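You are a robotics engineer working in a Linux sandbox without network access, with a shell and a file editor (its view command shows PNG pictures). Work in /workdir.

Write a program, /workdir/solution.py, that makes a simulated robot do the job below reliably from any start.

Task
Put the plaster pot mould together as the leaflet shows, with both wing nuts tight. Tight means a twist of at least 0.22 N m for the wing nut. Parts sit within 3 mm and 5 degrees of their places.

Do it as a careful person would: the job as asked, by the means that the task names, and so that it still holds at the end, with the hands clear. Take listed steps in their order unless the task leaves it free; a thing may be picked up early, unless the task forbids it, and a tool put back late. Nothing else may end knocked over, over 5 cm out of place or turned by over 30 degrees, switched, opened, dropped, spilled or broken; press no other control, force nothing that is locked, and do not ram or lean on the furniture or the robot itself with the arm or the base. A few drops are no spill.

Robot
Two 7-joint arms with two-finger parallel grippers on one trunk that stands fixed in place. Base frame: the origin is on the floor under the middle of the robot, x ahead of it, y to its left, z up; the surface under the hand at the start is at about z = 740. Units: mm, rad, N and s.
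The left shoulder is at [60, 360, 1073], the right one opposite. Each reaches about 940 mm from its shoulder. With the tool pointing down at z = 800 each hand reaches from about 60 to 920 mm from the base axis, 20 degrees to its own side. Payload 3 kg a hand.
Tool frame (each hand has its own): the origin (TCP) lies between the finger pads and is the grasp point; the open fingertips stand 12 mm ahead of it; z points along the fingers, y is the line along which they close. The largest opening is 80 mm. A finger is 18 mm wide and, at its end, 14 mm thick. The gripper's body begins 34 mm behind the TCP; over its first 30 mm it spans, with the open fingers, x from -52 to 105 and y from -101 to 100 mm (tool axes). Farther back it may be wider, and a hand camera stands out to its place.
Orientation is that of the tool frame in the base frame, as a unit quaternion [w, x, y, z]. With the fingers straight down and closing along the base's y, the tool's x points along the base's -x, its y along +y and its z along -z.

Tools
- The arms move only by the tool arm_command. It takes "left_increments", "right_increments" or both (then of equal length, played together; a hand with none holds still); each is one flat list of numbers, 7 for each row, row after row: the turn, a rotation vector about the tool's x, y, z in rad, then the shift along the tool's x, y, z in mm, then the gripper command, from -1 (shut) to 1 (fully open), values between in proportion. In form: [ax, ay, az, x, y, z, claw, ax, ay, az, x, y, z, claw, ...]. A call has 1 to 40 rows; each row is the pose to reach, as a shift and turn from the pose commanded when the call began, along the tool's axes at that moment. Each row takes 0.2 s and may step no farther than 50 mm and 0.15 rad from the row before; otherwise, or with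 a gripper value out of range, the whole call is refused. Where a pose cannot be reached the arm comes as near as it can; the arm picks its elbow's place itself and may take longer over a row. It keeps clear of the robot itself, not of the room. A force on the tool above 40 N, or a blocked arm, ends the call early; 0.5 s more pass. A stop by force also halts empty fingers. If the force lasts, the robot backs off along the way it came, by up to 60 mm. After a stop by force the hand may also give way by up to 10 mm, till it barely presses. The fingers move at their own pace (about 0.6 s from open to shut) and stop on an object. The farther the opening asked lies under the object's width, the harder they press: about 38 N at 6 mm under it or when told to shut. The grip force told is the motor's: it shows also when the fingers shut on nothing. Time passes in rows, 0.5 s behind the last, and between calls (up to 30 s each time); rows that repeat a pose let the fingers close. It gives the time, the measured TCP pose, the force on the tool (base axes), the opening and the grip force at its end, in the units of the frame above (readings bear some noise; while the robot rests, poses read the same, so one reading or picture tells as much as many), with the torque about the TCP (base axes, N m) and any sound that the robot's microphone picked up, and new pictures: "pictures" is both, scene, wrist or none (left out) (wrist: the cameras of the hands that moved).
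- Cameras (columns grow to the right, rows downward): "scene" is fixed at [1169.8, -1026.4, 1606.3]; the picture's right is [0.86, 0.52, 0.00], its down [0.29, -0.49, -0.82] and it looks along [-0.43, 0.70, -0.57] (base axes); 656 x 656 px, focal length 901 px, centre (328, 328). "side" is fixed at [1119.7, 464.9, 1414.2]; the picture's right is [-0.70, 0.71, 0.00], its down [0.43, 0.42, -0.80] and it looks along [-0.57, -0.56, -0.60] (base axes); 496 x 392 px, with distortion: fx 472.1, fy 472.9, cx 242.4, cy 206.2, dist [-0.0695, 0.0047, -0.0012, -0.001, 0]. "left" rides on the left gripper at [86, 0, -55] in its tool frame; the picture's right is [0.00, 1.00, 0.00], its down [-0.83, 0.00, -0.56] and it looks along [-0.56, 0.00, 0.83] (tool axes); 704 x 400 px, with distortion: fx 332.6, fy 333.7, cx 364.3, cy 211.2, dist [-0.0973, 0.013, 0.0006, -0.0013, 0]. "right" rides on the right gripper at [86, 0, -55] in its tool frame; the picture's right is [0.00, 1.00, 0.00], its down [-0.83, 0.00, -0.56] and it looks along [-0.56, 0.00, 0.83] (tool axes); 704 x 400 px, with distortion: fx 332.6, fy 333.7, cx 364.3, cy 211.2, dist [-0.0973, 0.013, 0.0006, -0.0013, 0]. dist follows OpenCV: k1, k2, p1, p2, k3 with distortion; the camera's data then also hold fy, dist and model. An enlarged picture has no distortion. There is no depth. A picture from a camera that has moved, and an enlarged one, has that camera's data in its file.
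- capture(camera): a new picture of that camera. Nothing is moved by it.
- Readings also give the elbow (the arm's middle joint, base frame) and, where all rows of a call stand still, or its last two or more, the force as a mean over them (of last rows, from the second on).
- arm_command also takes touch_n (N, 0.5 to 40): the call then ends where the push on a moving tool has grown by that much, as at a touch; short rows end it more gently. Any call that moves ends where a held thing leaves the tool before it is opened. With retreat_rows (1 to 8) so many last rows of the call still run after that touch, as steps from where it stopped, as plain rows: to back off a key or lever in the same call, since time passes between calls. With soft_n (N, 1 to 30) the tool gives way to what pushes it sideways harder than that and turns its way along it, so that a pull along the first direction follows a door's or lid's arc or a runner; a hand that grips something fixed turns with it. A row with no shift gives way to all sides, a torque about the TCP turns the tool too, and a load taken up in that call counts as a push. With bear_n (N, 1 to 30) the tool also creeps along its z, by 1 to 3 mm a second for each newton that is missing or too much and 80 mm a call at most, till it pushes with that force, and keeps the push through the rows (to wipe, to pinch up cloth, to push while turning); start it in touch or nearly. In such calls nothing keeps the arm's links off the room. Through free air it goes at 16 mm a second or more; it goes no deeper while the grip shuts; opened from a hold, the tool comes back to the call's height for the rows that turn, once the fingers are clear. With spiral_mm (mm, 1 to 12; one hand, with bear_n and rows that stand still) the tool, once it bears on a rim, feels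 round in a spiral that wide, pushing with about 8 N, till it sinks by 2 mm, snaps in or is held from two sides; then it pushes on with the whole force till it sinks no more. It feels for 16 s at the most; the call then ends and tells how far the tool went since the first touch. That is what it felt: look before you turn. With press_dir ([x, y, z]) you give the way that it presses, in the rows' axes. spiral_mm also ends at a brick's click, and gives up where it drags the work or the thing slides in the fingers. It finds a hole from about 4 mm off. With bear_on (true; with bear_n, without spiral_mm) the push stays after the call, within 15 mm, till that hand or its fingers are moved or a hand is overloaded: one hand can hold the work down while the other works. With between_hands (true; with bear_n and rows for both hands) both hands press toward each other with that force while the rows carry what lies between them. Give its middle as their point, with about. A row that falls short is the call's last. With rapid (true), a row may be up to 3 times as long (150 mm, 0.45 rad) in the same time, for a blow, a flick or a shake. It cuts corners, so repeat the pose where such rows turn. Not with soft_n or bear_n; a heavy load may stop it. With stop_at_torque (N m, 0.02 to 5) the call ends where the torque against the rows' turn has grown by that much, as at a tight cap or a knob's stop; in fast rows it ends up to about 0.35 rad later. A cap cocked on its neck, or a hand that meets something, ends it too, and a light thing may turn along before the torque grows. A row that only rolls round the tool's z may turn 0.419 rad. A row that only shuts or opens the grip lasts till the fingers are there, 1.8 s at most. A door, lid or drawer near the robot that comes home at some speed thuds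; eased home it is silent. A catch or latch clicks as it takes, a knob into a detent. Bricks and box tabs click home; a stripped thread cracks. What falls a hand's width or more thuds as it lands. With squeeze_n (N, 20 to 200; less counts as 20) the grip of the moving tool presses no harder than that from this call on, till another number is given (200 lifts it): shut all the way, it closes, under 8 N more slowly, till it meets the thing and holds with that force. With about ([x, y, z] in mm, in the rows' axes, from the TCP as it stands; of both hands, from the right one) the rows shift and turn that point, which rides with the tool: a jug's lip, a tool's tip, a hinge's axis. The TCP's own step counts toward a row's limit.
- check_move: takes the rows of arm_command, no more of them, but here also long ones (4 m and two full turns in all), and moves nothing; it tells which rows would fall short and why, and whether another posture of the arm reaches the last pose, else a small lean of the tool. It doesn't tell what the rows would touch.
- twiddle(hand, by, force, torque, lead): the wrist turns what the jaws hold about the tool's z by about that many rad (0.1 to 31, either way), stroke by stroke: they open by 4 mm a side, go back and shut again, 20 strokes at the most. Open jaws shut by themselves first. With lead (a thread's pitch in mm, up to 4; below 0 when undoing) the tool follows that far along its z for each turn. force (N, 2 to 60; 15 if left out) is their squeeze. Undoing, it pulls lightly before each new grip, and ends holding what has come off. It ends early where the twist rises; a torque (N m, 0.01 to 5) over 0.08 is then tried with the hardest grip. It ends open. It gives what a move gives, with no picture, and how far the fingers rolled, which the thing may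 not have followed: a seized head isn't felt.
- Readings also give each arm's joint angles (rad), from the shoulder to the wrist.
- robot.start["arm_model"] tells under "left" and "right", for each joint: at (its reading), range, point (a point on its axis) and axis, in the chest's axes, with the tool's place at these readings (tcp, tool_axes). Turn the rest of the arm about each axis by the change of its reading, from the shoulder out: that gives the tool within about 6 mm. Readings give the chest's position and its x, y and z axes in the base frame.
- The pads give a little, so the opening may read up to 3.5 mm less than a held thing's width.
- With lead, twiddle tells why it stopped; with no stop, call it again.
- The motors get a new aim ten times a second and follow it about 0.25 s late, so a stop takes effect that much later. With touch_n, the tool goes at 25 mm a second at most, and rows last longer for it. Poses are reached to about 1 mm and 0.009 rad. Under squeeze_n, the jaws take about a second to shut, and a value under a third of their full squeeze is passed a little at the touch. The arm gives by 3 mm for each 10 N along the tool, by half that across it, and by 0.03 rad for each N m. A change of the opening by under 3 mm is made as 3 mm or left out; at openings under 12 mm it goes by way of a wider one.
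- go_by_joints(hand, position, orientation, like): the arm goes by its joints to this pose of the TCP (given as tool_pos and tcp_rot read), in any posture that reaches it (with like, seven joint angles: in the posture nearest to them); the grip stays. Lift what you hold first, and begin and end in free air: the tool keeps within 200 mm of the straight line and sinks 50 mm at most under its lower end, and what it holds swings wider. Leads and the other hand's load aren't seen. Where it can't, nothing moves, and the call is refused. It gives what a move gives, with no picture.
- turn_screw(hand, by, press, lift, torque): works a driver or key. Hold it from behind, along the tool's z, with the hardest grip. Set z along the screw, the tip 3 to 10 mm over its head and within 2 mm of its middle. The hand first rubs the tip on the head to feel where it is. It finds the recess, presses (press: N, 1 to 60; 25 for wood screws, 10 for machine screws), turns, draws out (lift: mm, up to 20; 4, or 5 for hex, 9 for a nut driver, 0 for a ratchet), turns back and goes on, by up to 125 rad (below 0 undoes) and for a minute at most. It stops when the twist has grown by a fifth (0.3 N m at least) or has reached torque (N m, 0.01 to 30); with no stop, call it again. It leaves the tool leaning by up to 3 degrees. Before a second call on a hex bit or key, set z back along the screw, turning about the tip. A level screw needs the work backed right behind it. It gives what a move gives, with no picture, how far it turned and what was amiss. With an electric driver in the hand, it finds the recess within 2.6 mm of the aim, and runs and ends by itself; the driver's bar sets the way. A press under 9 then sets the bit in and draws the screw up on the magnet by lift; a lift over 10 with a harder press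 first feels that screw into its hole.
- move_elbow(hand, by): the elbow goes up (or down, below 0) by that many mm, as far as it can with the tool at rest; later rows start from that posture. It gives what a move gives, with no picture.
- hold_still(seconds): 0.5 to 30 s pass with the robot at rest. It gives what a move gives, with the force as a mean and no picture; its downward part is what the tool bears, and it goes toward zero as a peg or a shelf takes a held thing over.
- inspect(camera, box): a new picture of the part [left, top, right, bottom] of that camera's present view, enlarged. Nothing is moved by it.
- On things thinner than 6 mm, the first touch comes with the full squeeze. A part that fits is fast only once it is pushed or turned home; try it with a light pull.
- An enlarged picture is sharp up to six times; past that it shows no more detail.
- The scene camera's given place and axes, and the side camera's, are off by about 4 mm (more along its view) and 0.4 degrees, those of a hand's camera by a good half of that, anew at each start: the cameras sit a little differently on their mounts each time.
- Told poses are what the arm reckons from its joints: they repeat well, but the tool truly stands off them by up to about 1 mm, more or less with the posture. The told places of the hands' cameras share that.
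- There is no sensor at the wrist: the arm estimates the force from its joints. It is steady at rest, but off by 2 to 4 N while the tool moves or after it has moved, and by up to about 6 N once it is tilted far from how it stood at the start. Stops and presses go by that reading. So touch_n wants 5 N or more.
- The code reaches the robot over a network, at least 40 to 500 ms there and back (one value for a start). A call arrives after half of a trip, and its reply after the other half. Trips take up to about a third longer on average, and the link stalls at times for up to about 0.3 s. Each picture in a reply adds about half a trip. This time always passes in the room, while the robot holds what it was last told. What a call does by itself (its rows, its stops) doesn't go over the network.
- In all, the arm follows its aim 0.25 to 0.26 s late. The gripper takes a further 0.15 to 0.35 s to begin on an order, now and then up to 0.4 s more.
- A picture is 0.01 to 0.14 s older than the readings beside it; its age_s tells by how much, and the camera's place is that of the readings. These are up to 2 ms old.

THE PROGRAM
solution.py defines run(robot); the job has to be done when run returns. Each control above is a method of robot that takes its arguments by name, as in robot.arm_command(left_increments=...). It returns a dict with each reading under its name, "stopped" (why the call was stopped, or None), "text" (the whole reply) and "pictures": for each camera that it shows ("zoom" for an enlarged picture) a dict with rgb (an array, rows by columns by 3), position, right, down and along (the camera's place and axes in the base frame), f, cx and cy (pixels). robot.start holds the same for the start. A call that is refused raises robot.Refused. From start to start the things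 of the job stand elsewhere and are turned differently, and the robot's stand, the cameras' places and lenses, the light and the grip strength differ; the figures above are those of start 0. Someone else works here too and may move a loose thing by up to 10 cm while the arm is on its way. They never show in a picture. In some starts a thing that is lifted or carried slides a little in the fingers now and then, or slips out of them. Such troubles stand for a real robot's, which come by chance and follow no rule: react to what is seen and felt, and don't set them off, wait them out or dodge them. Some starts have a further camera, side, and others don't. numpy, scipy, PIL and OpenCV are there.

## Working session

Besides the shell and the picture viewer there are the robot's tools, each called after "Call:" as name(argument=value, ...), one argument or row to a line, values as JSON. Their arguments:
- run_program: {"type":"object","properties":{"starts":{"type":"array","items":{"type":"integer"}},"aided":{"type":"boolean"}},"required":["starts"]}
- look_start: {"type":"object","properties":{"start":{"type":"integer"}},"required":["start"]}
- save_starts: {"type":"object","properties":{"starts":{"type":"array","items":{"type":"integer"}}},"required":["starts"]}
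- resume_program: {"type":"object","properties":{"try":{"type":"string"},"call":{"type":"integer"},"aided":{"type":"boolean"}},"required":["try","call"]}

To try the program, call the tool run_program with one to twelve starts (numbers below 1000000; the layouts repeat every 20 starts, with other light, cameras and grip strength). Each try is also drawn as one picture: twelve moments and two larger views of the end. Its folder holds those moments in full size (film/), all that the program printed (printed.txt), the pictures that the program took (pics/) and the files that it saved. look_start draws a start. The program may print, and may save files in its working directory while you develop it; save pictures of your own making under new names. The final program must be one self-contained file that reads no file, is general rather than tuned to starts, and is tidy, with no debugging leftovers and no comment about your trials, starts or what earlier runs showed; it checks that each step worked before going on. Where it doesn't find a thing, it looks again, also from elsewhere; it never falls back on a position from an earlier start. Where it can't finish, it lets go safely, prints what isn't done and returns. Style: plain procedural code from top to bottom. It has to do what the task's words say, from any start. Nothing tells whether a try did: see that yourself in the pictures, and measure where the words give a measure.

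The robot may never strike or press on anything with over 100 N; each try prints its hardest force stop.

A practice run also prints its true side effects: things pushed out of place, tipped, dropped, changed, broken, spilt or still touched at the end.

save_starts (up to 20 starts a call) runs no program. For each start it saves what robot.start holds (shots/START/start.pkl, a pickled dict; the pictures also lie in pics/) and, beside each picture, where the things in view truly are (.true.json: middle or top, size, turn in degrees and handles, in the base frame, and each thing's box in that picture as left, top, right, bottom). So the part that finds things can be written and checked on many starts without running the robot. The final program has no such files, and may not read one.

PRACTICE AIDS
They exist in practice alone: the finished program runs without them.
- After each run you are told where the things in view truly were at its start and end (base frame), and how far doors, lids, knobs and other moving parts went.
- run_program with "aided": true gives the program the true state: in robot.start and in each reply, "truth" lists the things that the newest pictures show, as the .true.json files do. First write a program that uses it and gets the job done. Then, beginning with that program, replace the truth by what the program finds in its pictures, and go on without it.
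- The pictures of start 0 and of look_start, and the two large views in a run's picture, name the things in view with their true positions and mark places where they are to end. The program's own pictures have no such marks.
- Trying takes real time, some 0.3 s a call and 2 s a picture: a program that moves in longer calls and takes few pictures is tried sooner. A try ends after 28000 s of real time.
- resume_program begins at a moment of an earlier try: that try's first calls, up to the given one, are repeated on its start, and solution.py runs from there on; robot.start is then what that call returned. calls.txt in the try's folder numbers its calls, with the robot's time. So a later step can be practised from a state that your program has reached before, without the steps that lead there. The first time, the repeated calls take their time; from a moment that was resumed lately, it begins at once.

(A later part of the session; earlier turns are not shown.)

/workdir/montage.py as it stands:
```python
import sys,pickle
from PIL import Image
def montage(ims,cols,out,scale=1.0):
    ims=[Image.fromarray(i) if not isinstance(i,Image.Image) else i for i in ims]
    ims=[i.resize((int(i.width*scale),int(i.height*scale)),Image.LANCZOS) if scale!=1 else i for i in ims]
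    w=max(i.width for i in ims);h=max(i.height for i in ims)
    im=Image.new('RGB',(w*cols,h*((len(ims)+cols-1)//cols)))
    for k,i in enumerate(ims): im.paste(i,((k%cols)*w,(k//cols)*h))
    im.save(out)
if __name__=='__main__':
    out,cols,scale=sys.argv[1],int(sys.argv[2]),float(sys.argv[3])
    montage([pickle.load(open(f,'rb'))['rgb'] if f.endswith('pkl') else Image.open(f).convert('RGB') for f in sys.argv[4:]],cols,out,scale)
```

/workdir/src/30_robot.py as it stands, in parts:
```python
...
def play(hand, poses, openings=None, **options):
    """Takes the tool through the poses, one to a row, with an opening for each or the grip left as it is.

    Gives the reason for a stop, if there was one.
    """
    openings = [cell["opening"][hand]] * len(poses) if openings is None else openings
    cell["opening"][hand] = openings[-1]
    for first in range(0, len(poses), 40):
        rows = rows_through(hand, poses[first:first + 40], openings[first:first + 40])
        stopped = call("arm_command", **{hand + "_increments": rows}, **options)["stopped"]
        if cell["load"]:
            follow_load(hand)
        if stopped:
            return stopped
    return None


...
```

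View /workdir/tmp/m.png

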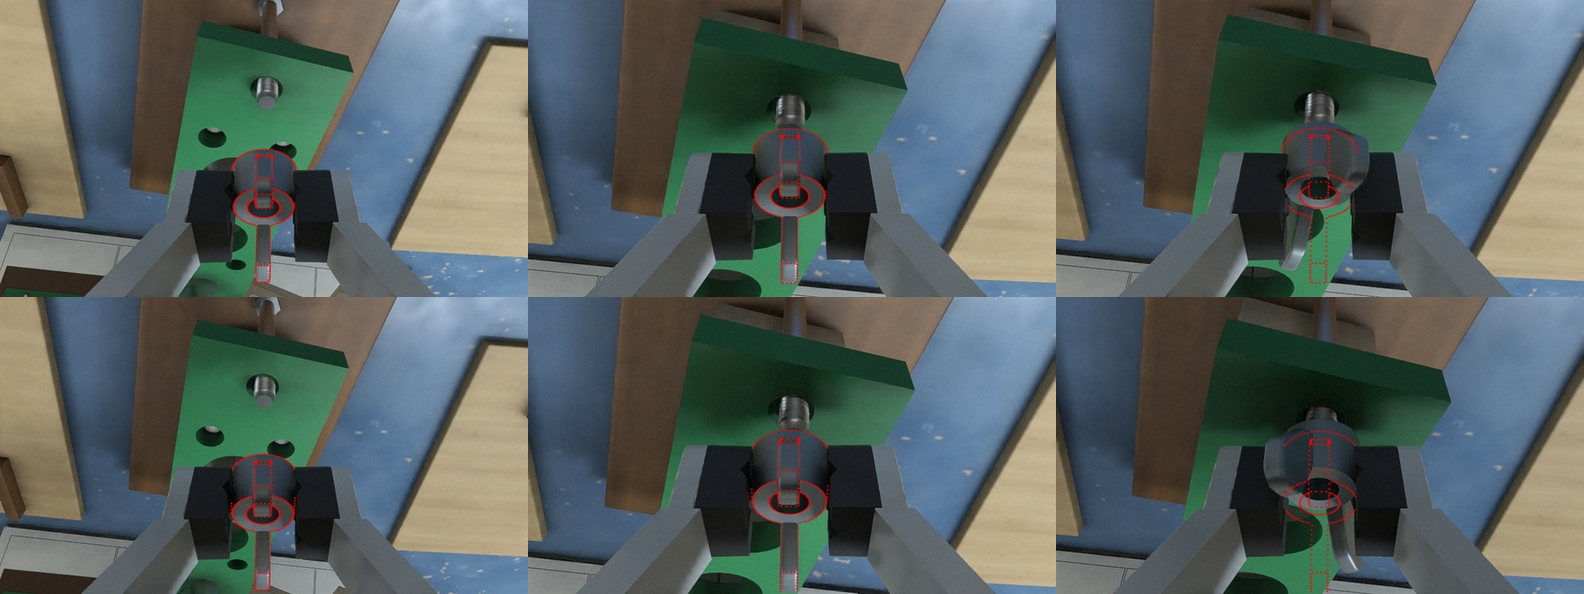

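```bash
cd /workdir && awk '$1>=472 && $1<=484' runs/024_start0/trace.txt | sed 's/arm_command //; s/  */ /g' | cut -c1-260; for s in 1 7 10; do echo == $s; grep -v "survey\|calibrate" runs/024_start$s/log.txt | sed 's/ all \[.*//' | cut -c1-150 | awk '/screw_on/{f=1} f' | grep -v "mould base\|stroke\| nut nut\|travel p\|didn't get" | head -60; done
```

```text
472 t979.1 right n4 p[722.6 -83.3 870. ] q[ 0.07 0.8 0.42 1.47 -0.38 0.94 -2.75] F[0.3 0.4 1.4] T[-0.16 0.04 -0.07] gap17.0 
474 t980.9 right n2 p[721.7 -84.2 864.2] q[ 0.08 0.81 0.41 1.46 -0.38 0.96 -2.75] F[-1.1 -0.3 -0.4] T[ 0. -0.02 0.02] gap16.6 
475 t982.1 right n2 p[722.2 -82.6 864.4] q[ 0.07 0.82 0.42 1.45 -0.37 0.96 -2.75] F[0.4 1. 0.9] T[-0.26 0.02 -0.06] gap16.6 
476 t983.4 right n2 p[723. -84.1 863.6] q[ 0.07 0.81 0.41 1.46 -0.38 0.94 -2.75] F[-0.2 -3.3 -1.1] T[-0.04 -0.06 0.14] gap15.5 
477 t985.0 right n3 {'touch_n': 7.0} p[723. -83.8 864. ] q[ 0.07 0.81 0.41 1.47 -0.38 0.94 -2.75] F[-1.3 -1.8 -0.1] T[ 0.07 -0.11 0.07] gap15.5 stopped in row 3 (right hand): the force on the tool changed by as much as was asked; the commanded pose now lies on
478 t986.4 right n3 p[722.2 -83.9 865.7] q[ 0.07 0.81 0.42 1.47 -0.37 0.95 -2.75] F[-3.4 0.1 -6.8] T[-0.06 -0.04 -0.02] gap15.5 
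479 t987.6 right n2 p[722.8 -83.7 870.8] q[ 0.07 0.8 0.42 1.47 -0.37 0.95 -2.75] F[-1.1 0.6 -7. ] T[-0.09 0.03 -0.08] gap15.2 
480 t988.7 right n2 p[723. -83. 870.5] q[ 0.07 0.81 0.42 1.46 -0.37 0.96 -2.75] F[ 2.6 -0.1 -3.6] T[-0.25 -0.09 -0.18] gap15.2 
481 t989.9 right n2 p[722.5 -83.5 870.6] q[ 0.07 0.81 0.42 1.46 -0.37 0.96 -2.75] F[ 3.4 -0.6 -3. ] T[-0.03 -0.14 -0.16] gap15.2 
483 t992.5 right n6 {'touch_n': 15} p[721.6 -83.3 885.9] q[ 0.07 0.79 0.43 1.45 -0.36 1. -2.76] F[-0.3 -1.5 -7.3] T[ 0.05 0.08 -0.2 ] gap15.2 
484 t997.9 right n24 p[612.1 130.4 861.9] q[ 0.68 0.82 0.07 1.39 -0.05 0.91 -0.18] F[-0.2 -2.9 -1.3] T[ 0.13 0.15 -0.03] gap16.3 stopped in row 23 (right hand): the force on the tool passed its limit at 120 N (the readings are from after the stop); the command
== 1
94 t351 checkpoint screw_on calls 197
95 t360 close nut [666.91 275.3 748.26] yaw -109.1 lean 0.2 merit 1.14 shown 0.54
96 t360 plan l w19 g[ 0. 0. 15.] pitch 0>-0 roll -1.0>-1.4 FINAL [632. 81. 847.] lean 0
97 t365 refit nut [666.91 275.3 748.63] yaw -109.1 lean 0.2 q 0.02 by [ 0.16 -0.19 0.01]
>>> Trying again: the nut is no longer where it was.
98 t365 checkpoint screw_on calls 205
99 t374 close base [629.77 1. 740.01] yaw 89.2 lean 0.5 merit inf shown 0.62
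100 t382 close nut [641.19 259.25 777.01] yaw -156.6 lean 119.2 merit 0.07 shown 0.02
101 t392 candidate nut [649.94 348.18 748.62] yaw -104.4 lean 1.1 merit 1.36
102 t403 close nut [649.81 347.64 747.87] yaw -104.5 lean 0.1 merit 1.17 shown 0.6
103 t403 plan l w19 g[ 0. 0. 15.] pitch -0>-0 roll -1.0>-1.4 FINAL [632. 81. 848.] lean 0
104 t408 refit nut [649.81 348.52 748.46] yaw -105.2 lean 0.2 q 0.66 by [ 0.01 0.88 -0.08]
105 t415 gripped p [649.2 348.3 762.7] F [0.7 1.4 1.9] Tz 0.06 gap 17.2 short 0.74 width 19.0
106 t422 refit nut [632.97 81.95 883.16] yaw 58.6 lean 0.4 q 0.64 by [ 0.83 0.55 -0.51]
108 t426 refit nut [631.88 80.81 855.12] yaw 59.0 lean 0.4 q 0.61 by [ 0.04 0.06 -0.04]
110 t430 touch p [631.2 81. 861.3] F [ 0.1 -0.6 3.6] Tz 0.02 gap 17.2 off [-0.4 0.53 0.03]
111 t435 thread nut [630.78 81.33 846.13] yaw 149.5 lean 1.1 p [631.5 81.1 860.9] F [-0.3 0.6 4.4] Tz 0.00 gap 16.9 sank 0.39 angle 4.7 s None
112 t435 refit nut [631.42 80.98 845.56] yaw 154.2 lean 0.5 q 0.63 by [ 0.65 -0.35 -0.57]
133 t515 checkpoint screw_on calls 270
134 t523 close nut [673.94 215.75 748.12] yaw -155.8 lean 0.4 merit 1.18 shown 0.65
135 t523 plan l w19 g[ 0. 0. 15.] pitch 0>0 roll 1.4>-0.2 FINAL [630. -79. 846.] lean 0
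136 t528 refit nut [673.68 215.81 748.63] yaw -156.3 lean 0.2 q 0.66 by [-0.27 0.06 -0.11]
137 t533 gripped p [673.7 216.6 763.4] F [ 1.6 -0.2 3.4] Tz 0.01 gap 16.9 short 0.76 width 19.0
138 t538 refit nut [628.93 -77.57 880.65] yaw -136.6 lean 1.0 q 0.68 by [-0.5 0.76 -0.48]
140 t540 refit nut [630.49 -78.77 854.19] yaw -137.3 lean 0.3 q 0.65 by [ 0.06 0.06 -0.06]
142 t544 touch p [630.6 -78.8 862.1] F [-1.7 2.9 8.4] Tz 0.15 gap 16.8 off [ 0.17 -0.29 0.52]
143 t550 thread nut [629.2 -79.51 846.19] yaw -44.7 lean 1.1 p [629.2 -79.1 861.5] F [-3.5 -0.1 2.2] Tz -0.01 gap 16.6 sank 0.6 angle 4.66 s None
144 t550 refit nut [630.94 -81.26 846.29] yaw -45.7 lean 4.6 q 0.35 by [ 1.75 -1.75 0.1 ]
>>> Trying again: the thread didn't take.
145 t552 elbow p [630.3 -78.2 874. ] F [ 1. 2.1 -7.6] Tz -0.07 gap 16.6 drop 26.32 q [ 0.14 0.89 0.68 1.45 -0.61 1.02 -2.96]
146 t554 raised p [630.2 -78.5 874.4] F [ 0. 1.6 -7.6] Tz 0.04 gap 16.5 q [ 0.41 0.77 0.31 1.47 -0.26 0.93 -3.14] s None
>>> Stopped, because it went wrong too often. Not done: nut, tightening.
== 7
140 t602 checkpoint screw_on calls 339
141 t611 close nut [ 638.35 -267.23 748.03] yaw -43.7 lean 0.6 merit 1.18 shown 0.64
142 t611 plan r w19 g[ 0. 0. 15.] pitch -1>-0 roll -1.4>1.3 FINAL [592. 113. 847.] lean 0
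143 t614 refit nut [ 638.18 -267.34 747.97] yaw -43.2 lean 0.4 q 0.65 by [-0.17 -0.11 0.27]
144 t620 gripped p [ 638.3 -267.1 762.5] F [-0.5 -3.1 -0.7] Tz 0.21 gap 17.4 short 0.42 width 19.0
145 t624 elbow p [594.3 113.2 899.4] F [-0.8 -1.1 -1.4] Tz 0.01 gap 17.4 drop 25.31 q [ 0.2 0.83 0.7 1.48 -0.58 1.03 -2.79]
146 t626 raised p [594.2 113.3 899.5] F [-0.3 -0.2 -2.4] Tz -0.06 gap 17.4 q [ 0.51 0.71 0.26 1.51 -0.21 0.95 -2.99] s None
147 t626 refit nut [594.5 113.6 885.38] yaw 39.4 lean 0.6 q 0.64 by [-0.12 0.38 0.51]
149 t630 refit nut [593.85 114.52 855.12] yaw 39.5 lean 0.2 q 0.6 by [0.01 0.05 0.04]
151 t637 touch p [593.2 114. 861.7] F [-0.3 -1.5 5.8] Tz -0.01 gap 17.2 off [0.21 0.58 1.09]
152 t642 thread nut [592.85 113.58 847.41] yaw 130.0 lean 1.2 p [592.9 113.4 861.5] F [-1.8 -3.1 4.4] Tz -0.14 gap 15.9 sank 0.21 angle 4.7 s None
153 t642 refit nut [592.85 113.58 847.41] yaw 130.0 lean 1.2 q 0.28 by [-1.45 1.31 -0.74]
>>> Trying again: the nut isn't to be seen in the fingers.
>>> Trying again: the nut slipped out of the fingers.
154 t644 checkpoint screw_on calls 366
155 t652 close base [659.81 86.34 739.81] yaw 161.2 lean 0.0 merit inf shown 0.69
156 t662 close nut [571.74 111.46 847.07] yaw -3.4 lean 11.0 merit 0.13 shown 0.0
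157 t668 elbow p [ 470.6 -500. 1089.9] F [-1.8 -0.6 -1.8] Tz -0.05 gap 79.6 drop 26.31 q [ 0.6 -0.55 -0.82 2.38 -0.42 1.18 0.02]
158 t669 raised p [ 470.7 -499.7 1089.8] F [-0.5 -2.7 -1.3] Tz -0.04 gap 79.6 q [ 0.16 -0.4 -0.45 2.4 -0.19 1.12 -0.18] s None
159 t677 candidate nut [710.04 242.17 768.15] yaw 6.0 lean 121.2 merit 0.7
160 t689 close nut [697.68 256.05 747.22] yaw 24.4 lean 96.9 merit 0.28 shown 0.05
161 t689 candidate nut [676.51 241.8 746.32] yaw 23.6 lean 42.2 merit 0.7
162 t689 candidate nut [656.82 242.72 746.07] yaw 13.5 lean 40.1 merit 0.66
163 t689 candidate nut [732.9 246.85 740.07] yaw -1.1 lean 5.0 merit 0.63
164 t689 candidate nut [717.09 251.44 749.01] yaw -21.3 lean 97.0 merit 0.62
165 t689 candidate nut [615.19 242.03 740.12] yaw 0.5 lean 0.6 merit 0.6
166 t689 candidate nut [755.65 246.87 768.13] yaw 13.3 lean 119.3 merit 0.57
167 t689 candidate nut [741.82 253.21 749.39] yaw -21.5 lean 97.0 merit 0.55
168 t725 candidate nut [ 778.22 -612.15 768.06] yaw 74.5 lean 121.2 merit 0.8
169 t738 close nut [ 773.6 -631.6 747.52] yaw 74.4 lean 95.9 merit 0.45 shown 0.09
170 t738 candidate nut [ 807.38 -620.76 745.72] yaw 174.0 lean 37.9 merit 0.7
171 t738 candidate nut [ 776.14 -615.4 749.09] yaw 65.1 lean 94.9 merit 0.69
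172 t738 candidate nut [ 601.31 -424.69 767.54] yaw 90.3 lean 118.8 merit 0.69
173 t738 candidate nut [ 804.77 -611.3 768.32] yaw -8.1 lean 120.8 merit 0.64
174 t738 candidate nut [ 781.02 -599.91 767.61] yaw 134.7 lean 119.8 merit 0.61
175 t738 candidate nut [302.06 67.82 749.72] yaw 72.3 lean 96.0 merit 0.58
176 t738 candidate nut [575.5 441.24 757.7 ] yaw 50.8 lean 96.0 merit 0.54
177 t778 candidate nut [ 600.03 -423.7 768.34] yaw 96.5 lean 121.1 merit 0.72
178 t790 close nut [ 625.26 -450.21 775.04] yaw -104.2 lean 85.4 merit 0.5 shown 0.13
179 t790 candidate nut [ 694.94 -347.8 739.94] yaw -149.5 lean 1.3 merit 0.66
180 t790 candidate nut [899.87 306.2 740.09] yaw -107.2 lean 4.0 merit 0.61
181 t790 candidate nut [301.66 70.61 749.64] yaw 74.4 lean 97.3 merit 0.57
182 t790 candidate nut [ 589.62 -420.15 747.89] yaw 85.9 lean 95.2 merit 0.56
183 t790 candidate nut [694.07 252.12 749.09] yaw -21.5 lean 95.5 merit 0.56
184 t790 candidate nut [803.54 258. 749.73] yaw -22.5 lean 97.5 merit 0.54
185 t790 candidate nut [619.23 248.79 747.9 ] yaw -31.4 lean 97.1 merit 0.53
>>> Stopped, because the nut is nowhere to be seen. Not done: nut, nut, tightening.
== 10
110 t481 checkpoint screw_on calls 246
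111 t489 close nut [ 624.63 -216.27 747.99] yaw 3.9 lean 0.1 merit 1.12 shown 0.64
112 t489 plan r w19 g[ 0. 0. 15.] pitch 0>0 roll 1.0>1.3 FINAL [598. 44. 847.] lean 0
113 t497 refit nut [ 624.15 -216.39 749.23] yaw 3.2 lean 0.2 q 0.61 by [-0.48 -0.12 -0.04]
114 t502 gripped p [ 624.4 -216.4 764.6] F [ 1.4 2.9 -0.1] Tz 0.02 gap 16.7 short 0.7 width 19.0
>>> Trying again: the nut slipped out of the fingers.
115 t506 checkpoint screw_on calls 259
116 t513 close base [677.06 33.82 739.78] yaw -7.2 lean 0.2 merit inf shown 0.69
117 t521 close nut [ 617.05 -184.31 748.24] yaw 34.5 lean 0.3 merit 1.09 shown 0.61
118 t521 plan r w19 g[ 0. 0. 15.] pitch -0>-0 roll 0.5>1.3 FINAL [597. 44. 847.] lean 0
119 t528 refit nut [ 616.39 -184.41 749.29] yaw 34.9 lean 0.3 q 0.64 by [-0.67 -0.09 -0.14]
120 t536 gripped p [ 616.9 -184.2 763.7] F [0.7 0. 1.4] Tz 0.07 gap 16.8 short 0.8 width 19.0
121 t544 refit nut [596.11 44.2 881.33] yaw -158.3 lean 0.3 q 0.68 by [-0.18 -0.02 -2.27]
123 t546 refit nut [598.1 44.02 854.64] yaw -157.7 lean 0.5 q 0.67 by [-0.09 -0.03 -0.09]
125 t551 touch p [597.7 44.4 864.6] F [-2. -0.9 7.5] Tz 0.01 gap 16.3 off [-0.12 0.16 0.82]
126 t556 thread nut [596.08 46.03 846.75] yaw -63.2 lean 0.5 p [596.1 45.6 863.5] F [-3.8 2.5 5.6] Tz 0.00 gap 16.3 sank 1.1 angle 4.64 s None
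127 t556 refit nut [596.5 45.16 846.39] yaw -60.9 lean 0.2 q 0.6 by [ 0.42 -0.87 -0.36]
146 t636 checkpoint screw_on calls 312
147 t644 close nut [ 665.12 -305.95 748.03] yaw 97.5 lean 0.5 merit 1.18 shown 0.65
148 t644 plan r w19 g[ 0. 0. 15.] pitch -0>0 roll -0.8>0.8 stop [470. -90. 740.] lean 0
149 t649 refit nut [ 664.74 -306.31 748.74] yaw 97.4 lean 0.7 q 0.68 by [-0.38 -0.36 -0.06]
150 t657 gripped p [ 664.5 -305.9 763.5] F [1.9 1.9 1.6] Tz 0.03 gap 16.8 short 0.18 width 19.0
151 t662 refit nut [470.46 -89.76 765.54] yaw 30.7 lean 1.1 q 0.61 by [0.22 0.26 0.21]
152 t668 down nut [469.32 -90.22 739.74] yaw 30.2 lean 0.4 p [469.3 -90. 754.3] F [1.4 0.8 1.6] Tz -0.12 gap 16.8 short 2.82
153 t671 checkpoint screw_on calls 333
154 t678 close nut [470.59 -89.96 739.24] yaw 29.3 lean 0.3 merit 1.09 shown 0.55
155 t686 plan l w19 g[ 0. 0. 15.] pitch 0>-0 roll -1.0>-1.3 FINAL [762. 23. 847.] lean 0
156 t692 refit nut [470.81 -90.35 740.01] yaw 28.8 lean 0.2 q 0.6 by [ 0.22 -0.39 -0.05]
157 t698 gripped p [470.9 -90.2 755.1] F [-0.4 1. -0.5] Tz -0.07 gap 16.8 short 1.09 width 19.0
158 t707 refit nut [760.87 23.15 880.66] yaw -127.1 lean 5.0 q 0.41 by [-0.44 -0.83 -1.85]
160 t709 refit nut [762.88 22.4 854.29] yaw -127.3 lean 1.6 q 0.39 by [-0. -0.49 0.2 ]
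162 t714 touch p [765.5 22.2 866.2] F [ 1.2 -0.5 -0.7] Tz -0.03 gap 16.2 off [ 1.42 -0.85 2.64]
163 t718 refit nut [763.1 23.19 853.81] yaw -127.5 lean 0.5 q 0.39 by [ 0.39 0.28 -0.31]
165 t722 touch p [763.5 22.9 865.7] F [-2.8 1.4 2.2] Tz 0.06 gap 15.1 off [-0.31 -0.24 2.23]
166 t727 refit nut [762.08 22.54 852.96] yaw -125.6 lean 1.8 q 0.34 by [-0.21 -0.54 -1.86]
168 t732 touch p [764. 24.8 867.9] F [ 6.4 0.4 -5. ] Tz -0.06 gap 15.1 off [-0.51 1.66 2.62]
>>> Trying again: the nut doesn't go into its place.
>>> Trying again: the nut slipped out of the fingers.
169 t743 checkpoint screw_on calls 372
170 t751 close base [681.65 35.99 738.95] yaw -4.6 lean 0.1 merit inf shown 0.06
171 t760 candidate base [497.56 -6.22 739.14] yaw 89.7 lean 0.1 merit 1.16
172 t774 close base [498.86 -5.46 739.01] yaw 89.8 lean 0.2 merit inf shown 0.75
173 t786 close nut [ 451.02 -113.74 766.21] yaw -178.1 lean 97.7 merit 0.22 shown 0.08
174 t796 candidate nut [418.25 -32.8 767.98] yaw 108.3 lean 120.0 merit 0.63
175 t796 candidate nut [418.68 -35.89 785.8 ] yaw 109.0 lean 119.6 merit 0.61
176 t796 candidate nut [418.3 -34.29 768.38] yaw -109.9 lean 121.9 merit 0.6
177 t796 candidate nut [319.44 2.72 768.2 ] yaw 69.8 lean 121.7 merit 0.56
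178 t796 candidate nut [309.36 7.52 740.03] yaw 88.5 lean 2.8 merit 0.55
179 t796 candidate nut [ 645.07 -106.17 768.1 ] yaw 165.0 lean 121.1 merit 0.52
180 t796 candidate nut [421.14 -28.66 749.63] yaw -63.1 lean 98.3 merit 0.49
181 t796 candidate nut [427.53 41.23 767.26] yaw -118.3 lean 96.9 merit 0.46
182 t838 candidate nut [ 613. -558.14 780.18] yaw -92.1 lean 115.4 merit 0.73
183 t852 close nut [ 626.4 -559.24 770.96] yaw -125.0 lean 93.5 merit 0.48 shown 0.12
184 t852 candidate nut [313.06 6.99 768. ] yaw 85.4 lean 119.1 merit 0.68
185 t852 candidate nut [315.35 -5.62 768.92] yaw -95.8 lean 120.4 merit 0.61
186 t852 candidate nut [ 602.93 -470.78 784.43] yaw 81.8 lean 121.0 merit 0.57
187 t852 candidate nut [900.03 260.01 739.7 ] yaw -124.4 lean 0.5 merit 0.54
188 t852 candidate nut [ 581.88 -154.55 747.11] yaw -104.2 lean 95.4 merit 0.52
189 t852 candidate nut [419.51 -33.13 739.63] yaw 74.9 lean 3.5 merit 0.51
190 t852 candidate nut [301.3 22.13 750.53] yaw 70.9 lean 97.3 merit 0.5
```

```bash
cd /workdir && echo == 2; grep -v "survey\|calibrate" runs/024_start2/log.txt | sed 's/ all \[.*//' | cut -c1-150 | grep -v "mould base\|stroke\| nut nut\|travel p\|didn't get" | awk '/close plate/{f=1} f' | head -70; echo == 7;  grep -v "survey\|calibrate" runs/024_start7/log.txt | sed 's/ all \[.*//' | cut -c1-150 | grep -v "mould base" | awk '/close pin/{f=1} /close side/{f=0} f' | head -70; echo == 13; grep -v "calibrate" runs/024_start13/log.txt | sed 's/ all \[.*//' | cut -c1-150 | grep " nut\|>>>" | grep -v "nut nut" | head -30
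```

```text
== 2
91 t421 close plate [ 773.48 -108.13 759.96] yaw 88.0 lean 0.1 merit 1.63 shown 0.85
92 t421 plan r w58 g[-3. 0. 17.] pitch -15>-15 roll -0.5>1.3 FINAL [632. 170. 828.] lean 0
93 t426 elbow p [ 774.1 -111.6 822.8] F [ 1.4 1.1 -1.3] Tz 0.00 gap 79.9 drop 26.22 q [-0.16 1.05 0.64 1.33 -0.39 0.84 -1.1 ]
94 t428 raised p [ 774.1 -110.6 822.8] F [ 0.6 0.3 -0.9] Tz -0.13 gap 79.9 q [ 0.07 0.95 0.3 1.34 0.01 0.8 -1.29] s None
95 t428 refit plate [ 774.03 -107.74 760.01] yaw 87.9 lean 0.1 q 0.9 by [ 0.55 0.39 -0.87]
96 t434 gripped p [ 773.9 -111.7 778.1] F [ 2.1 0.5 -1.5] Tz -0.06 gap 57.5 short 1.12 width 58
97 t440 refit plate [618.65 228.25 873.07] yaw 13.6 lean 0.3 q 0.77 by [-0.22 0.01 -0.17]
99 t443 refit plate [631.65 169.96 858.25] yaw 13.3 lean 0.1 q 0.17 by [2.84 0.58 2.79]
>>> Trying again: the plate isn't to be seen in the fingers.
100 t450 refit plate [ 773.32 -107. 784.48] yaw 87.9 lean 0.5 q 0.22 by [-0.04 -3.26 3.27]
>>> Setting down by touch: the plate isn't to be seen in the fingers.
101 t455 down plate [ 774.32 -108.65 767.35] yaw 87.9 lean 0.3 p [ 774.3 -112.4 785.6] F [ 0.6 -0.4 -0.4] Tz -0.09 gap 57.1 short 9.52
102 t473 close base [631.3 169.67 741.44] yaw 13.5 lean 0.2 merit inf shown 0.7
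103 t488 close plate [ 772.32 -108.68 759.21] yaw -91.8 lean 0.2 merit 1.65 shown 0.82
104 t488 plan r w58 g[-3. 0. 17.] pitch -15>-15 roll -0.5>1.3 FINAL [632. 170. 829.] lean 0
105 t492 elbow p [ 772.1 -110.4 823.4] F [-0.9 0.5 -1.1] Tz -0.08 gap 77.9 drop 20.65 q [-0.12 1.02 0.57 1.34 -0.3 0.83 -1.14]
106 t494 raised p [ 772.2 -110.6 823.3] F [ 0.8 0.4 -1.6] Tz -0.08 gap 77.9 q [ 0.07 0.94 0.3 1.34 0.02 0.8 -1.31] s None
107 t494 refit plate [ 772.72 -108.84 760.1 ] yaw 88.1 lean 0.2 q 0.88 by [ 0.4 -0.17 -0.96]
108 t500 gripped p [ 772.3 -112. 777.9] F [ 0.7 1. -1. ] Tz 0.08 gap 57.8 short 0.6 width 58
109 t506 refit plate [617.91 229.14 873.72] yaw 13.6 lean 0.3 q 0.78 by [ 0.17 0.31 -0.08]
111 t510 refit plate [632.11 170.86 855.28] yaw 13.6 lean 0.1 q 0.81 by [ 0. 0.03 -2.97]
113 t518 touch p [628.5 169.3 847.9] F [0.3 1.2 0.5] Tz -0.08 gap 57.5 off [-0.18 0.07 -0.91]
114 t528 refit plate [631.44 170.36 826.45] yaw 14.0 lean 0.1 q 0.87 by [-0.51 0.25 -0.63]
116 t528 sits plate [631.44 170.36 826.45] yaw 14.0 lean 0.1 off [0.04 0.29 0.1 ] share 0.14
117 t528 checkpoint screw_on calls 251
118 t537 close nut [ 565.05 -114.74 747.2 ] yaw -94.3 lean 96.4 merit 1.12 shown 0.45
119 t537 plan r w43 g[ 0. 9. 18.] pitch -14>51 roll 1.4>-0.1 stop [ 450. -194. 745.] lean 32
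120 t546 refit nut [ 564.31 -115.07 748.81] yaw -94.4 lean 96.5 q 0.58 by [-0.74 -0.34 -0.63]
121 t552 gripped p [ 545.6 -112.2 759.4] F [0.1 1.6 5.4] Tz -0.04 gap 26.5 short 0.65 width 42.6
>>> Trying again: the fingers missed the nut.
122 t556 checkpoint screw_on calls 264
123 t564 close base [631.19 169.67 738.69] yaw 13.7 lean 0.1 merit inf shown 0.68
124 t572 close nut [ 565.7 -118.04 747.5 ] yaw -86.0 lean 96.0 merit 1.16 shown 0.45
125 t572 plan r w43 g[ 0. 9. 18.] pitch -14>51 roll 1.2>-0.1 stop [ 450. -194. 745.] lean 32
126 t580 refit nut [ 564.94 -117.97 748.73] yaw -85.8 lean 96.1 q 0.6 by [-0.76 0.07 -0.72]
127 t587 gripped p [ 546.2 -120. 757.1] F [-0.9 0.7 -1.5] Tz 0.01 gap 10.5 short 1.02 width 42.6
>>> Trying again: the fingers missed the nut.
128 t590 checkpoint screw_on calls 281
129 t598 close base [631.15 170.01 738.7 ] yaw 13.6 lean 0.2 merit inf shown 0.66
130 t607 close nut [ 571.7 -122.91 748.1 ] yaw -53.3 lean 97.0 merit 1.23 shown 0.54
>>> Trying again: there is no way to grip the nut.
131 t607 checkpoint screw_on calls 289
132 t614 elbow p [ 509.3 171.9 1000.6] F [-0.5 0.5 -1.6] Tz -0.17 gap 79.9 drop 22.05 q [ 1.53 0.64 -0.81 1.58 0.42 1.06 0.64]
133 t616 raised p [ 509.3 170.9 1001.1] F [-1.3 0.8 -0.9] Tz -0.15 gap 79.9 q [ 1.24 0.52 -0.43 1.59 0.15 1.02 0.79] s None
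134 t621 close base [631.18 169.48 738.78] yaw 13.7 lean 0.3 merit inf shown 0.66
135 t629 close nut [ 571.84 -122.88 748.09] yaw -53.8 lean 97.0 merit 1.27 shown 0.61
>>> Trying again: there is no way to grip the nut.
136 t629 checkpoint screw_on calls 298
137 t641 close base [631.04 169.81 738.65] yaw 13.7 lean 0.3 merit inf shown 0.7
138 t650 close nut [ 571.9 -123.1 748.47] yaw -53.8 lean 96.9 merit 1.27 shown 0.6
>>> Trying again: there is no way to grip the nut.
139 t650 checkpoint screw_on calls 306
140 t662 close base [630.73 170.01 738.77] yaw 13.7 lean 0.3 merit inf shown 0.69
141 t670 close nut [ 571.78 -123.03 747.83] yaw -53.9 lean 97.0 merit 1.28 shown 0.63
>>> Trying again: there is no way to grip the nut.
142 t670 checkpoint screw_on calls 314
143 t682 close base [631.11 170.1 738.9 ] yaw 13.7 lean 0.3 merit inf shown 0.69
144 t691 close nut [ 571.97 -122.97 747.83] yaw -53.9 lean 97.0 merit 1.29 shown 0.64
>>> Trying again: there is no way to grip the nut.
145 t691 checkpoint screw_on calls 322
146 t703 close base [631.23 170.09 738.79] yaw 13.7 lean 0.4 merit inf shown 0.69
147 t711 close nut [ 571.88 -123.07 747.77] yaw -54.0 lean 97.0 merit 1.29 shown 0.64
>>> Trying again: there is no way to grip the nut.
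148 t711 checkpoint screw_on calls 330
149 t723 close base [631.25 170.22 738.86] yaw 13.7 lean 0.4 merit inf shown 0.65
150 t732 close nut [ 571.81 -123.07 748.15] yaw -53.7 lean 97.0 merit 1.28 shown 0.62
>>> Trying again: there is no way to grip the nut.
151 t732 checkpoint screw_on calls 338
152 t744 close base [630.88 170.23 739.14] yaw 13.6 lean 0.4 merit inf shown 0.75
153 t752 close nut [ 571.92 -123.03 747.77] yaw -54.0 lean 97.0 merit 1.29 shown 0.64
== 7
30 t143 close pin [790.42 457.48 748.02] yaw -43.0 lean 0.8 merit 1.42 shown 0.34
31 t143 plan l w12 g[-1. 0. 27.] pitch -7>-7 roll -0.0>0.9 FINAL [645. 93. 770.] lean 0
32 t146 refit pin [790.13 457.64 748.64] yaw -37.0 lean 0.7 q 0.47 by [-0.28 0.16 -0.31]
33 t152 gripped p [790.4 458.6 776. ] F [-2.2 -1.4 -0.6] Tz -0.03 gap 11.0 short 0.73 width 12
34 t157 refit pin [648.85 92.23 853.92] yaw -20.5 lean 1.0 q 0.51 by [ 1.83 0.24 -0.91]
36 t159 refit pin [644.97 93.3 787.94] yaw -20.4 lean 0.2 q 0.0 by [0. 0. 0.]
>>> Trying again: the pin isn't to be seen in the fingers.
37 t165 refit pin [791.62 457.05 773.49] yaw -37.0 lean 1.0 q 0.63 by [ 0.06 -0.13 -0.26]
38 t172 down pin [790.81 457.81 747.51] yaw -36.9 lean 0.5 p [788.9 459.6 776. ] F [-3. 0.6 4. ] Tz -0.07 gap 10.9 short 1.61
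39 t184 close base [667.64 85.29 738.9 ] yaw 159.4 lean 0.2 merit inf shown 0.71
40 t192 close pin [789.82 457.69 747.9 ] yaw -56.2 lean 0.5 merit 1.42 shown 0.33
41 t192 plan l w12 g[-1. 0. 27.] pitch -8>-7 roll 0.0>0.9 FINAL [645. 94. 769.] lean 0
42 t195 refit pin [789.65 458.13 748.62] yaw -33.6 lean 0.5 q 0.47 by [-0.18 0.44 -0.31]
43 t202 gripped p [788.4 458.8 776. ] F [-2. -2.1 -0.4] Tz -0.12 gap 11.1 short 0.47 width 12
44 t207 refit pin [645.8 93.16 854.97] yaw -20.7 lean 0.6 q 0.5 by [ 0.87 -0.38 -0.85]
46 t211 refit pin [644.58 92.81 786.99] yaw -20.5 lean 0.3 q 0.0 by [0. 0. 0.]
>>> Trying again: the pin isn't to be seen in the fingers.
47 t217 refit pin [790.21 457.46 774.12] yaw -33.5 lean 0.8 q 0.61 by [ 0.2 -0.23 -0.38]
48 t221 down pin [790.11 457.64 747.39] yaw -33.4 lean 0.6 p [787.3 459.7 775.9] F [-0.1 -1.5 1.8] Tz 0.04 gap 11.1 short 1.47
49 t233 close base [667.52 84.85 738.59] yaw 159.5 lean 0.1 merit inf shown 0.53
50 t241 close pin [789.35 458.55 747.79] yaw 58.6 lean 0.2 merit 1.42 shown 0.42
51 t241 plan l w12 g[ 1. 0. 27.] pitch -7>-7 roll -0.2>0.9 FINAL [645. 93. 769.] lean 0
52 t244 refit pin [789. 458.79 748.48] yaw 131.5 lean 0.3 q 0.5 by [-0.35 0.24 -0.44]
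53 t251 gripped p [788.6 459. 776.2] F [-0.9 -1.6 -1. ] Tz -0.04 gap 11.0 short 0.73 width 12
54 t256 refit pin [646.57 92.24 853.83] yaw 159.1 lean 0.8 q 0.52 by [ 1.42 -0.46 -0.55]
56 t259 refit pin [644.86 93.75 787.65] yaw 159.1 lean 0.2 q 0.0 by [0. 0. 0.]
>>> Trying again: the pin isn't to be seen in the fingers.
57 t265 refit pin [788.63 458.68 774.23] yaw 131.6 lean 0.7 q 0.61 by [ 0.24 -0.42 -0.32]
58 t269 down pin [789.91 458.69 747.46] yaw 131.2 lean 0.3 p [787.8 460.7 776. ] F [-0.8 -1.6 1.8] Tz 0.02 gap 10.9 short 1.61
59 t281 close base [667.89 85.34 738.72] yaw 159.5 lean 0.2 merit inf shown 0.65
60 t289 close pin [789.3 459.68 747.96] yaw 53.3 lean 0.4 merit 1.43 shown 0.44
61 t289 plan l w12 g[ 1. 0. 27.] pitch -7>-7 roll -0.2>0.9 FINAL [645. 94. 769.] lean 0
62 t292 refit pin [789.03 459.8 748.5 ] yaw 132.8 lean 0.4 q 0.48 by [-0.27 0.12 -0.44]
63 t297 gripped p [788.7 459.7 776.8] F [ 0.6 -0.8 0.3] Tz 0.04 gap 11.1 short 0.69 width 12
64 t302 refit pin [646.19 93.24 853.52] yaw 159.4 lean 0.2 q 0.48 by [ 1.41 -0.65 -0.87]
66 t305 refit pin [645.19 93.24 788.12] yaw 159.0 lean 0.2 q 0.0 by [0. 0. 0.]
>>> Trying again: the pin isn't to be seen in the fingers.
67 t311 refit pin [788.23 460.28 773.77] yaw 133.1 lean 1.1 q 0.57 by [-0.25 0.06 -0.15]
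68 t314 down pin [789.24 459.47 747.4 ] yaw 132.7 lean 0.2 p [787.9 460.9 776.7] F [-0.9 -0.6 1.9] Tz -0.09 gap 11.1 short 1.47
69 t326 close base [667.84 84.99 738.4 ] yaw 159.4 lean 0.2 merit inf shown 0.68
70 t334 close pin [790.01 488.42 745.36] yaw 69.6 lean 94.8 merit 0.38 shown 0.1
71 t343 candidate pin [785. 475.66 745.9 ] yaw -79.6 lean 90.5 merit 1.01
72 t353 close pin [787.73 476.39 745.26] yaw -163.1 lean 91.4 merit 1.26 shown 0.44
73 t353 plan l w12 g[11. 0. 29.] pitch 39>-52 roll 2.0>-1.0 FINAL [690. 76. 769.] lean 0
74 t360 refit pin [787.79 475.83 746.28] yaw 92.7 lean 91.4 q 0.51 by [ 0.05 -0.55 -0.41]
75 t366 gripped p [786.4 505.4 756.8] F [-1.2 -0.6 1.5] Tz 0.15 gap 10.4 short 0.25 width 12
76 t375 elbow p [696. 86.6 886. ] F [-1.2 0.3 -2.8] Tz 0.21 gap 10.4 drop 66.16 q [-0.54 1.15 1.03 1.54 0.01 0.99 -1.76]
77 t377 raised p [696. 86.6 886. ] F [-0.9 -2.5 -1.2] Tz 0.16 gap 10.4 q [-0.13 0.84 0.44 1.5 0.66 1.13 -2.1 ] s None
78 t377 refit pin [691.69 75.37 856.77] yaw 69.7 lean 0.3 q 0.52 by [-0.29 -0.56 0.04]
80 t380 refit pin [689.47 76.58 788.19] yaw 69.3 lean 0.7 q 0.55 by [ 0.12 0.19 -0.01]
82 t386 touch p [694.1 86.7 798.5] F [-1.4 -2.6 3.3] Tz 0.33 gap 10.4 off [ 0.33 -0.56 -0.62]
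83 t397 refit pin [690.11 76.56 769.11] yaw 70.3 lean 1.0 q 0.49 by [-0.03 1.25 -0.25]
85 t397 sits pin [690.11 76.56 769.11] yaw 70.3 lean 1.0 off [ 0.2 0.28 -0.42] share 0.25
86 t397 checkpoint advance calls 219
87 t406 close pin [622.09 413.12 747.61] yaw 163.1 lean 0.3 merit 1.51 shown 0.45
88 t406 plan l w12 g[ 0. 0. 27.] pitch 0>0 roll -0.8>0.8 FINAL [645. 93. 770.] lean 0
89 t410 refit pin [622.04 414.31 748.67] yaw 96.5 lean 0.3 q 0.41 by [-0.05 1.19 -0.29]
90 t417 gripped p [622.1 414.6 776. ] F [-0.3 -1.1 0.9] Tz -0.04 gap 11.2 short 0.62 width 12
91 t421 refit pin [645.28 93.36 855.97] yaw 158.6 lean 0.7 q 0.45 by [ 1.56 -0.39 -0.61]
93 t426 refit pin [645.36 93.21 787.42] yaw 159.2 lean 1.4 q 0.42 by [-0.2 0.06 -0.43]
95 t430 touch p [643.2 93.9 797.2] F [-1.4 -2.7 3.8] Tz -0.02 gap 11.2 off [ 0.46 -0.18 -0.99]
96 t442 refit pin [644.63 93.42 768.82] yaw 159.5 lean 1.0 q 0.57 by [-0.51 0.3 -0.03]
98 t442 sits pin [644.63 93.42 768.82] yaw 159.5 lean 1.0 off [ 0.51 0.02 -0.79] share 0.41
99 t442 checkpoint advance calls 248
== 13
13 t55 survey nut [646.96 249.4 747.69] yaw 16.0 lean 1.0 merit 1.43
14 t55 survey nut [459.54 319.69 746.29] yaw 92.9 lean 41.0 merit 0.88
>>> Trying again: the side slipped out of the fingers.
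126 t636 close nut [645.93 249.43 748.69] yaw -164.7 lean 0.6 merit 1.15 shown 0.6
128 t642 refit nut [645.62 249.57 748.78] yaw -164.3 lean 0.6 q 0.58 by [-0.32 0.14 -0.02]
130 t654 refit nut [522.41 11.62 881.85] yaw -134.4 lean 1.5 q 0.67 by [-0.31 0.8 -0.33]
132 t660 refit nut [522.3 11.29 855.46] yaw -135.0 lean 0.4 q 0.65 by [-0.18 -0.15 0.11]
135 t669 refit nut [522.67 10.84 854.35] yaw -136.7 lean 0.9 q 0.65 by [-0.4 -0.4 -0.5]
138 t680 thread nut [522.71 10.67 846.96] yaw -44.3 lean 3.2 p [522.7 11.6 862.5] F [-4.6 2.6 4.6] Tz 0.08 gap 16.7 sank 0.01 angle 4.7 s None
139 t680 refit nut [523.07 10.45 846.03] yaw -43.1 lean 0.4 q 0.62 by [ 0.36 -0.23 -0.93]
159 t782 close nut [457.69 326.94 740.8 ] yaw -75.9 lean 5.3 merit 0.6 shown 0.18
160 t794 candidate nut [456.27 326.88 739.83] yaw 115.4 lean 3.5 merit 0.82
161 t805 close nut [457.41 326.33 741.91] yaw -76.8 lean 8.1 merit 0.6 shown 0.16
162 t805 candidate nut [456.25 327.04 739.7 ] yaw 76.8 lean 2.8 merit 0.78
163 t805 candidate nut [470.6 343.68 749.15] yaw -88.7 lean 95.9 merit 0.74
164 t805 candidate nut [595.24 440.36 767.63] yaw -0.8 lean 119.2 merit 0.72
165 t816 close nut [570.14 448.34 747.39] yaw -2.4 lean 92.1 merit 0.26 shown 0.08
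166 t816 candidate nut [525.06 431.33 765.85] yaw 157.5 lean 92.3 merit 0.65
167 t816 candidate nut [562.26 435.74 767.95] yaw -177.4 lean 101.0 merit 0.65
168 t816 candidate nut [568.27 442.24 739.72] yaw 13.3 lean 3.8 merit 0.6
169 t816 candidate nut [549.59 441.12 740.12] yaw 12.7 lean 2.2 merit 0.6
170 t860 candidate nut [460.29 319.89 746.18] yaw 109.1 lean 40.9 merit 0.81
171 t876 close nut [457.56 326.7 741.18] yaw -76.1 lean 6.0 merit 0.61 shown 0.18
172 t876 candidate nut [981.9 36.47 746.34] yaw 84.6 lean 40.0 merit 0.74
173 t876 candidate nut [982.43 51.01 746.57] yaw -86.3 lean 40.6 merit 0.71
174 t876 candidate nut [457.22 331.02 768.75] yaw 75.1 lean 120.7 merit 0.71
175 t876 candidate nut [996.16 27. 749.02] yaw -97.3 lean 96.2 merit 0.69
176 t876 candidate nut [979.05 54.22 745.94] yaw 74.6 lean 41.2 merit 0.68
177 t876 candidate nut [981.77 69.09 745.51] yaw -83.0 lean 39.8 merit 0.62
178 t876 candidate nut [996.77 8.41 748.69] yaw -84.3 lean 95.2 merit 0.55
```

```bash
cd /workdir && python3 montage.py tmp/m.png 3 0.72 runs/024_start2/n097_0_plate.jpg runs/024_start2/n099_0_plate.jpg runs/024_start2/n100_0_plate.jpg runs/024_start2/n120_0_nut.jpg runs/024_start2/n126_0_nut.jpg runs/024_start2/n130_0_nut.jpg runs/024_start7/n034_0_pin.jpg runs/024_start7/n036_0_pin.jpg runs/024_start7/n037_0_pin.jpg runs/024_start13/n159_0_nut.jpg runs/024_start13/n159_1_nut.jpg runs/024_start13/n171_1_nut.jpg
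```

```text
(no output)
```

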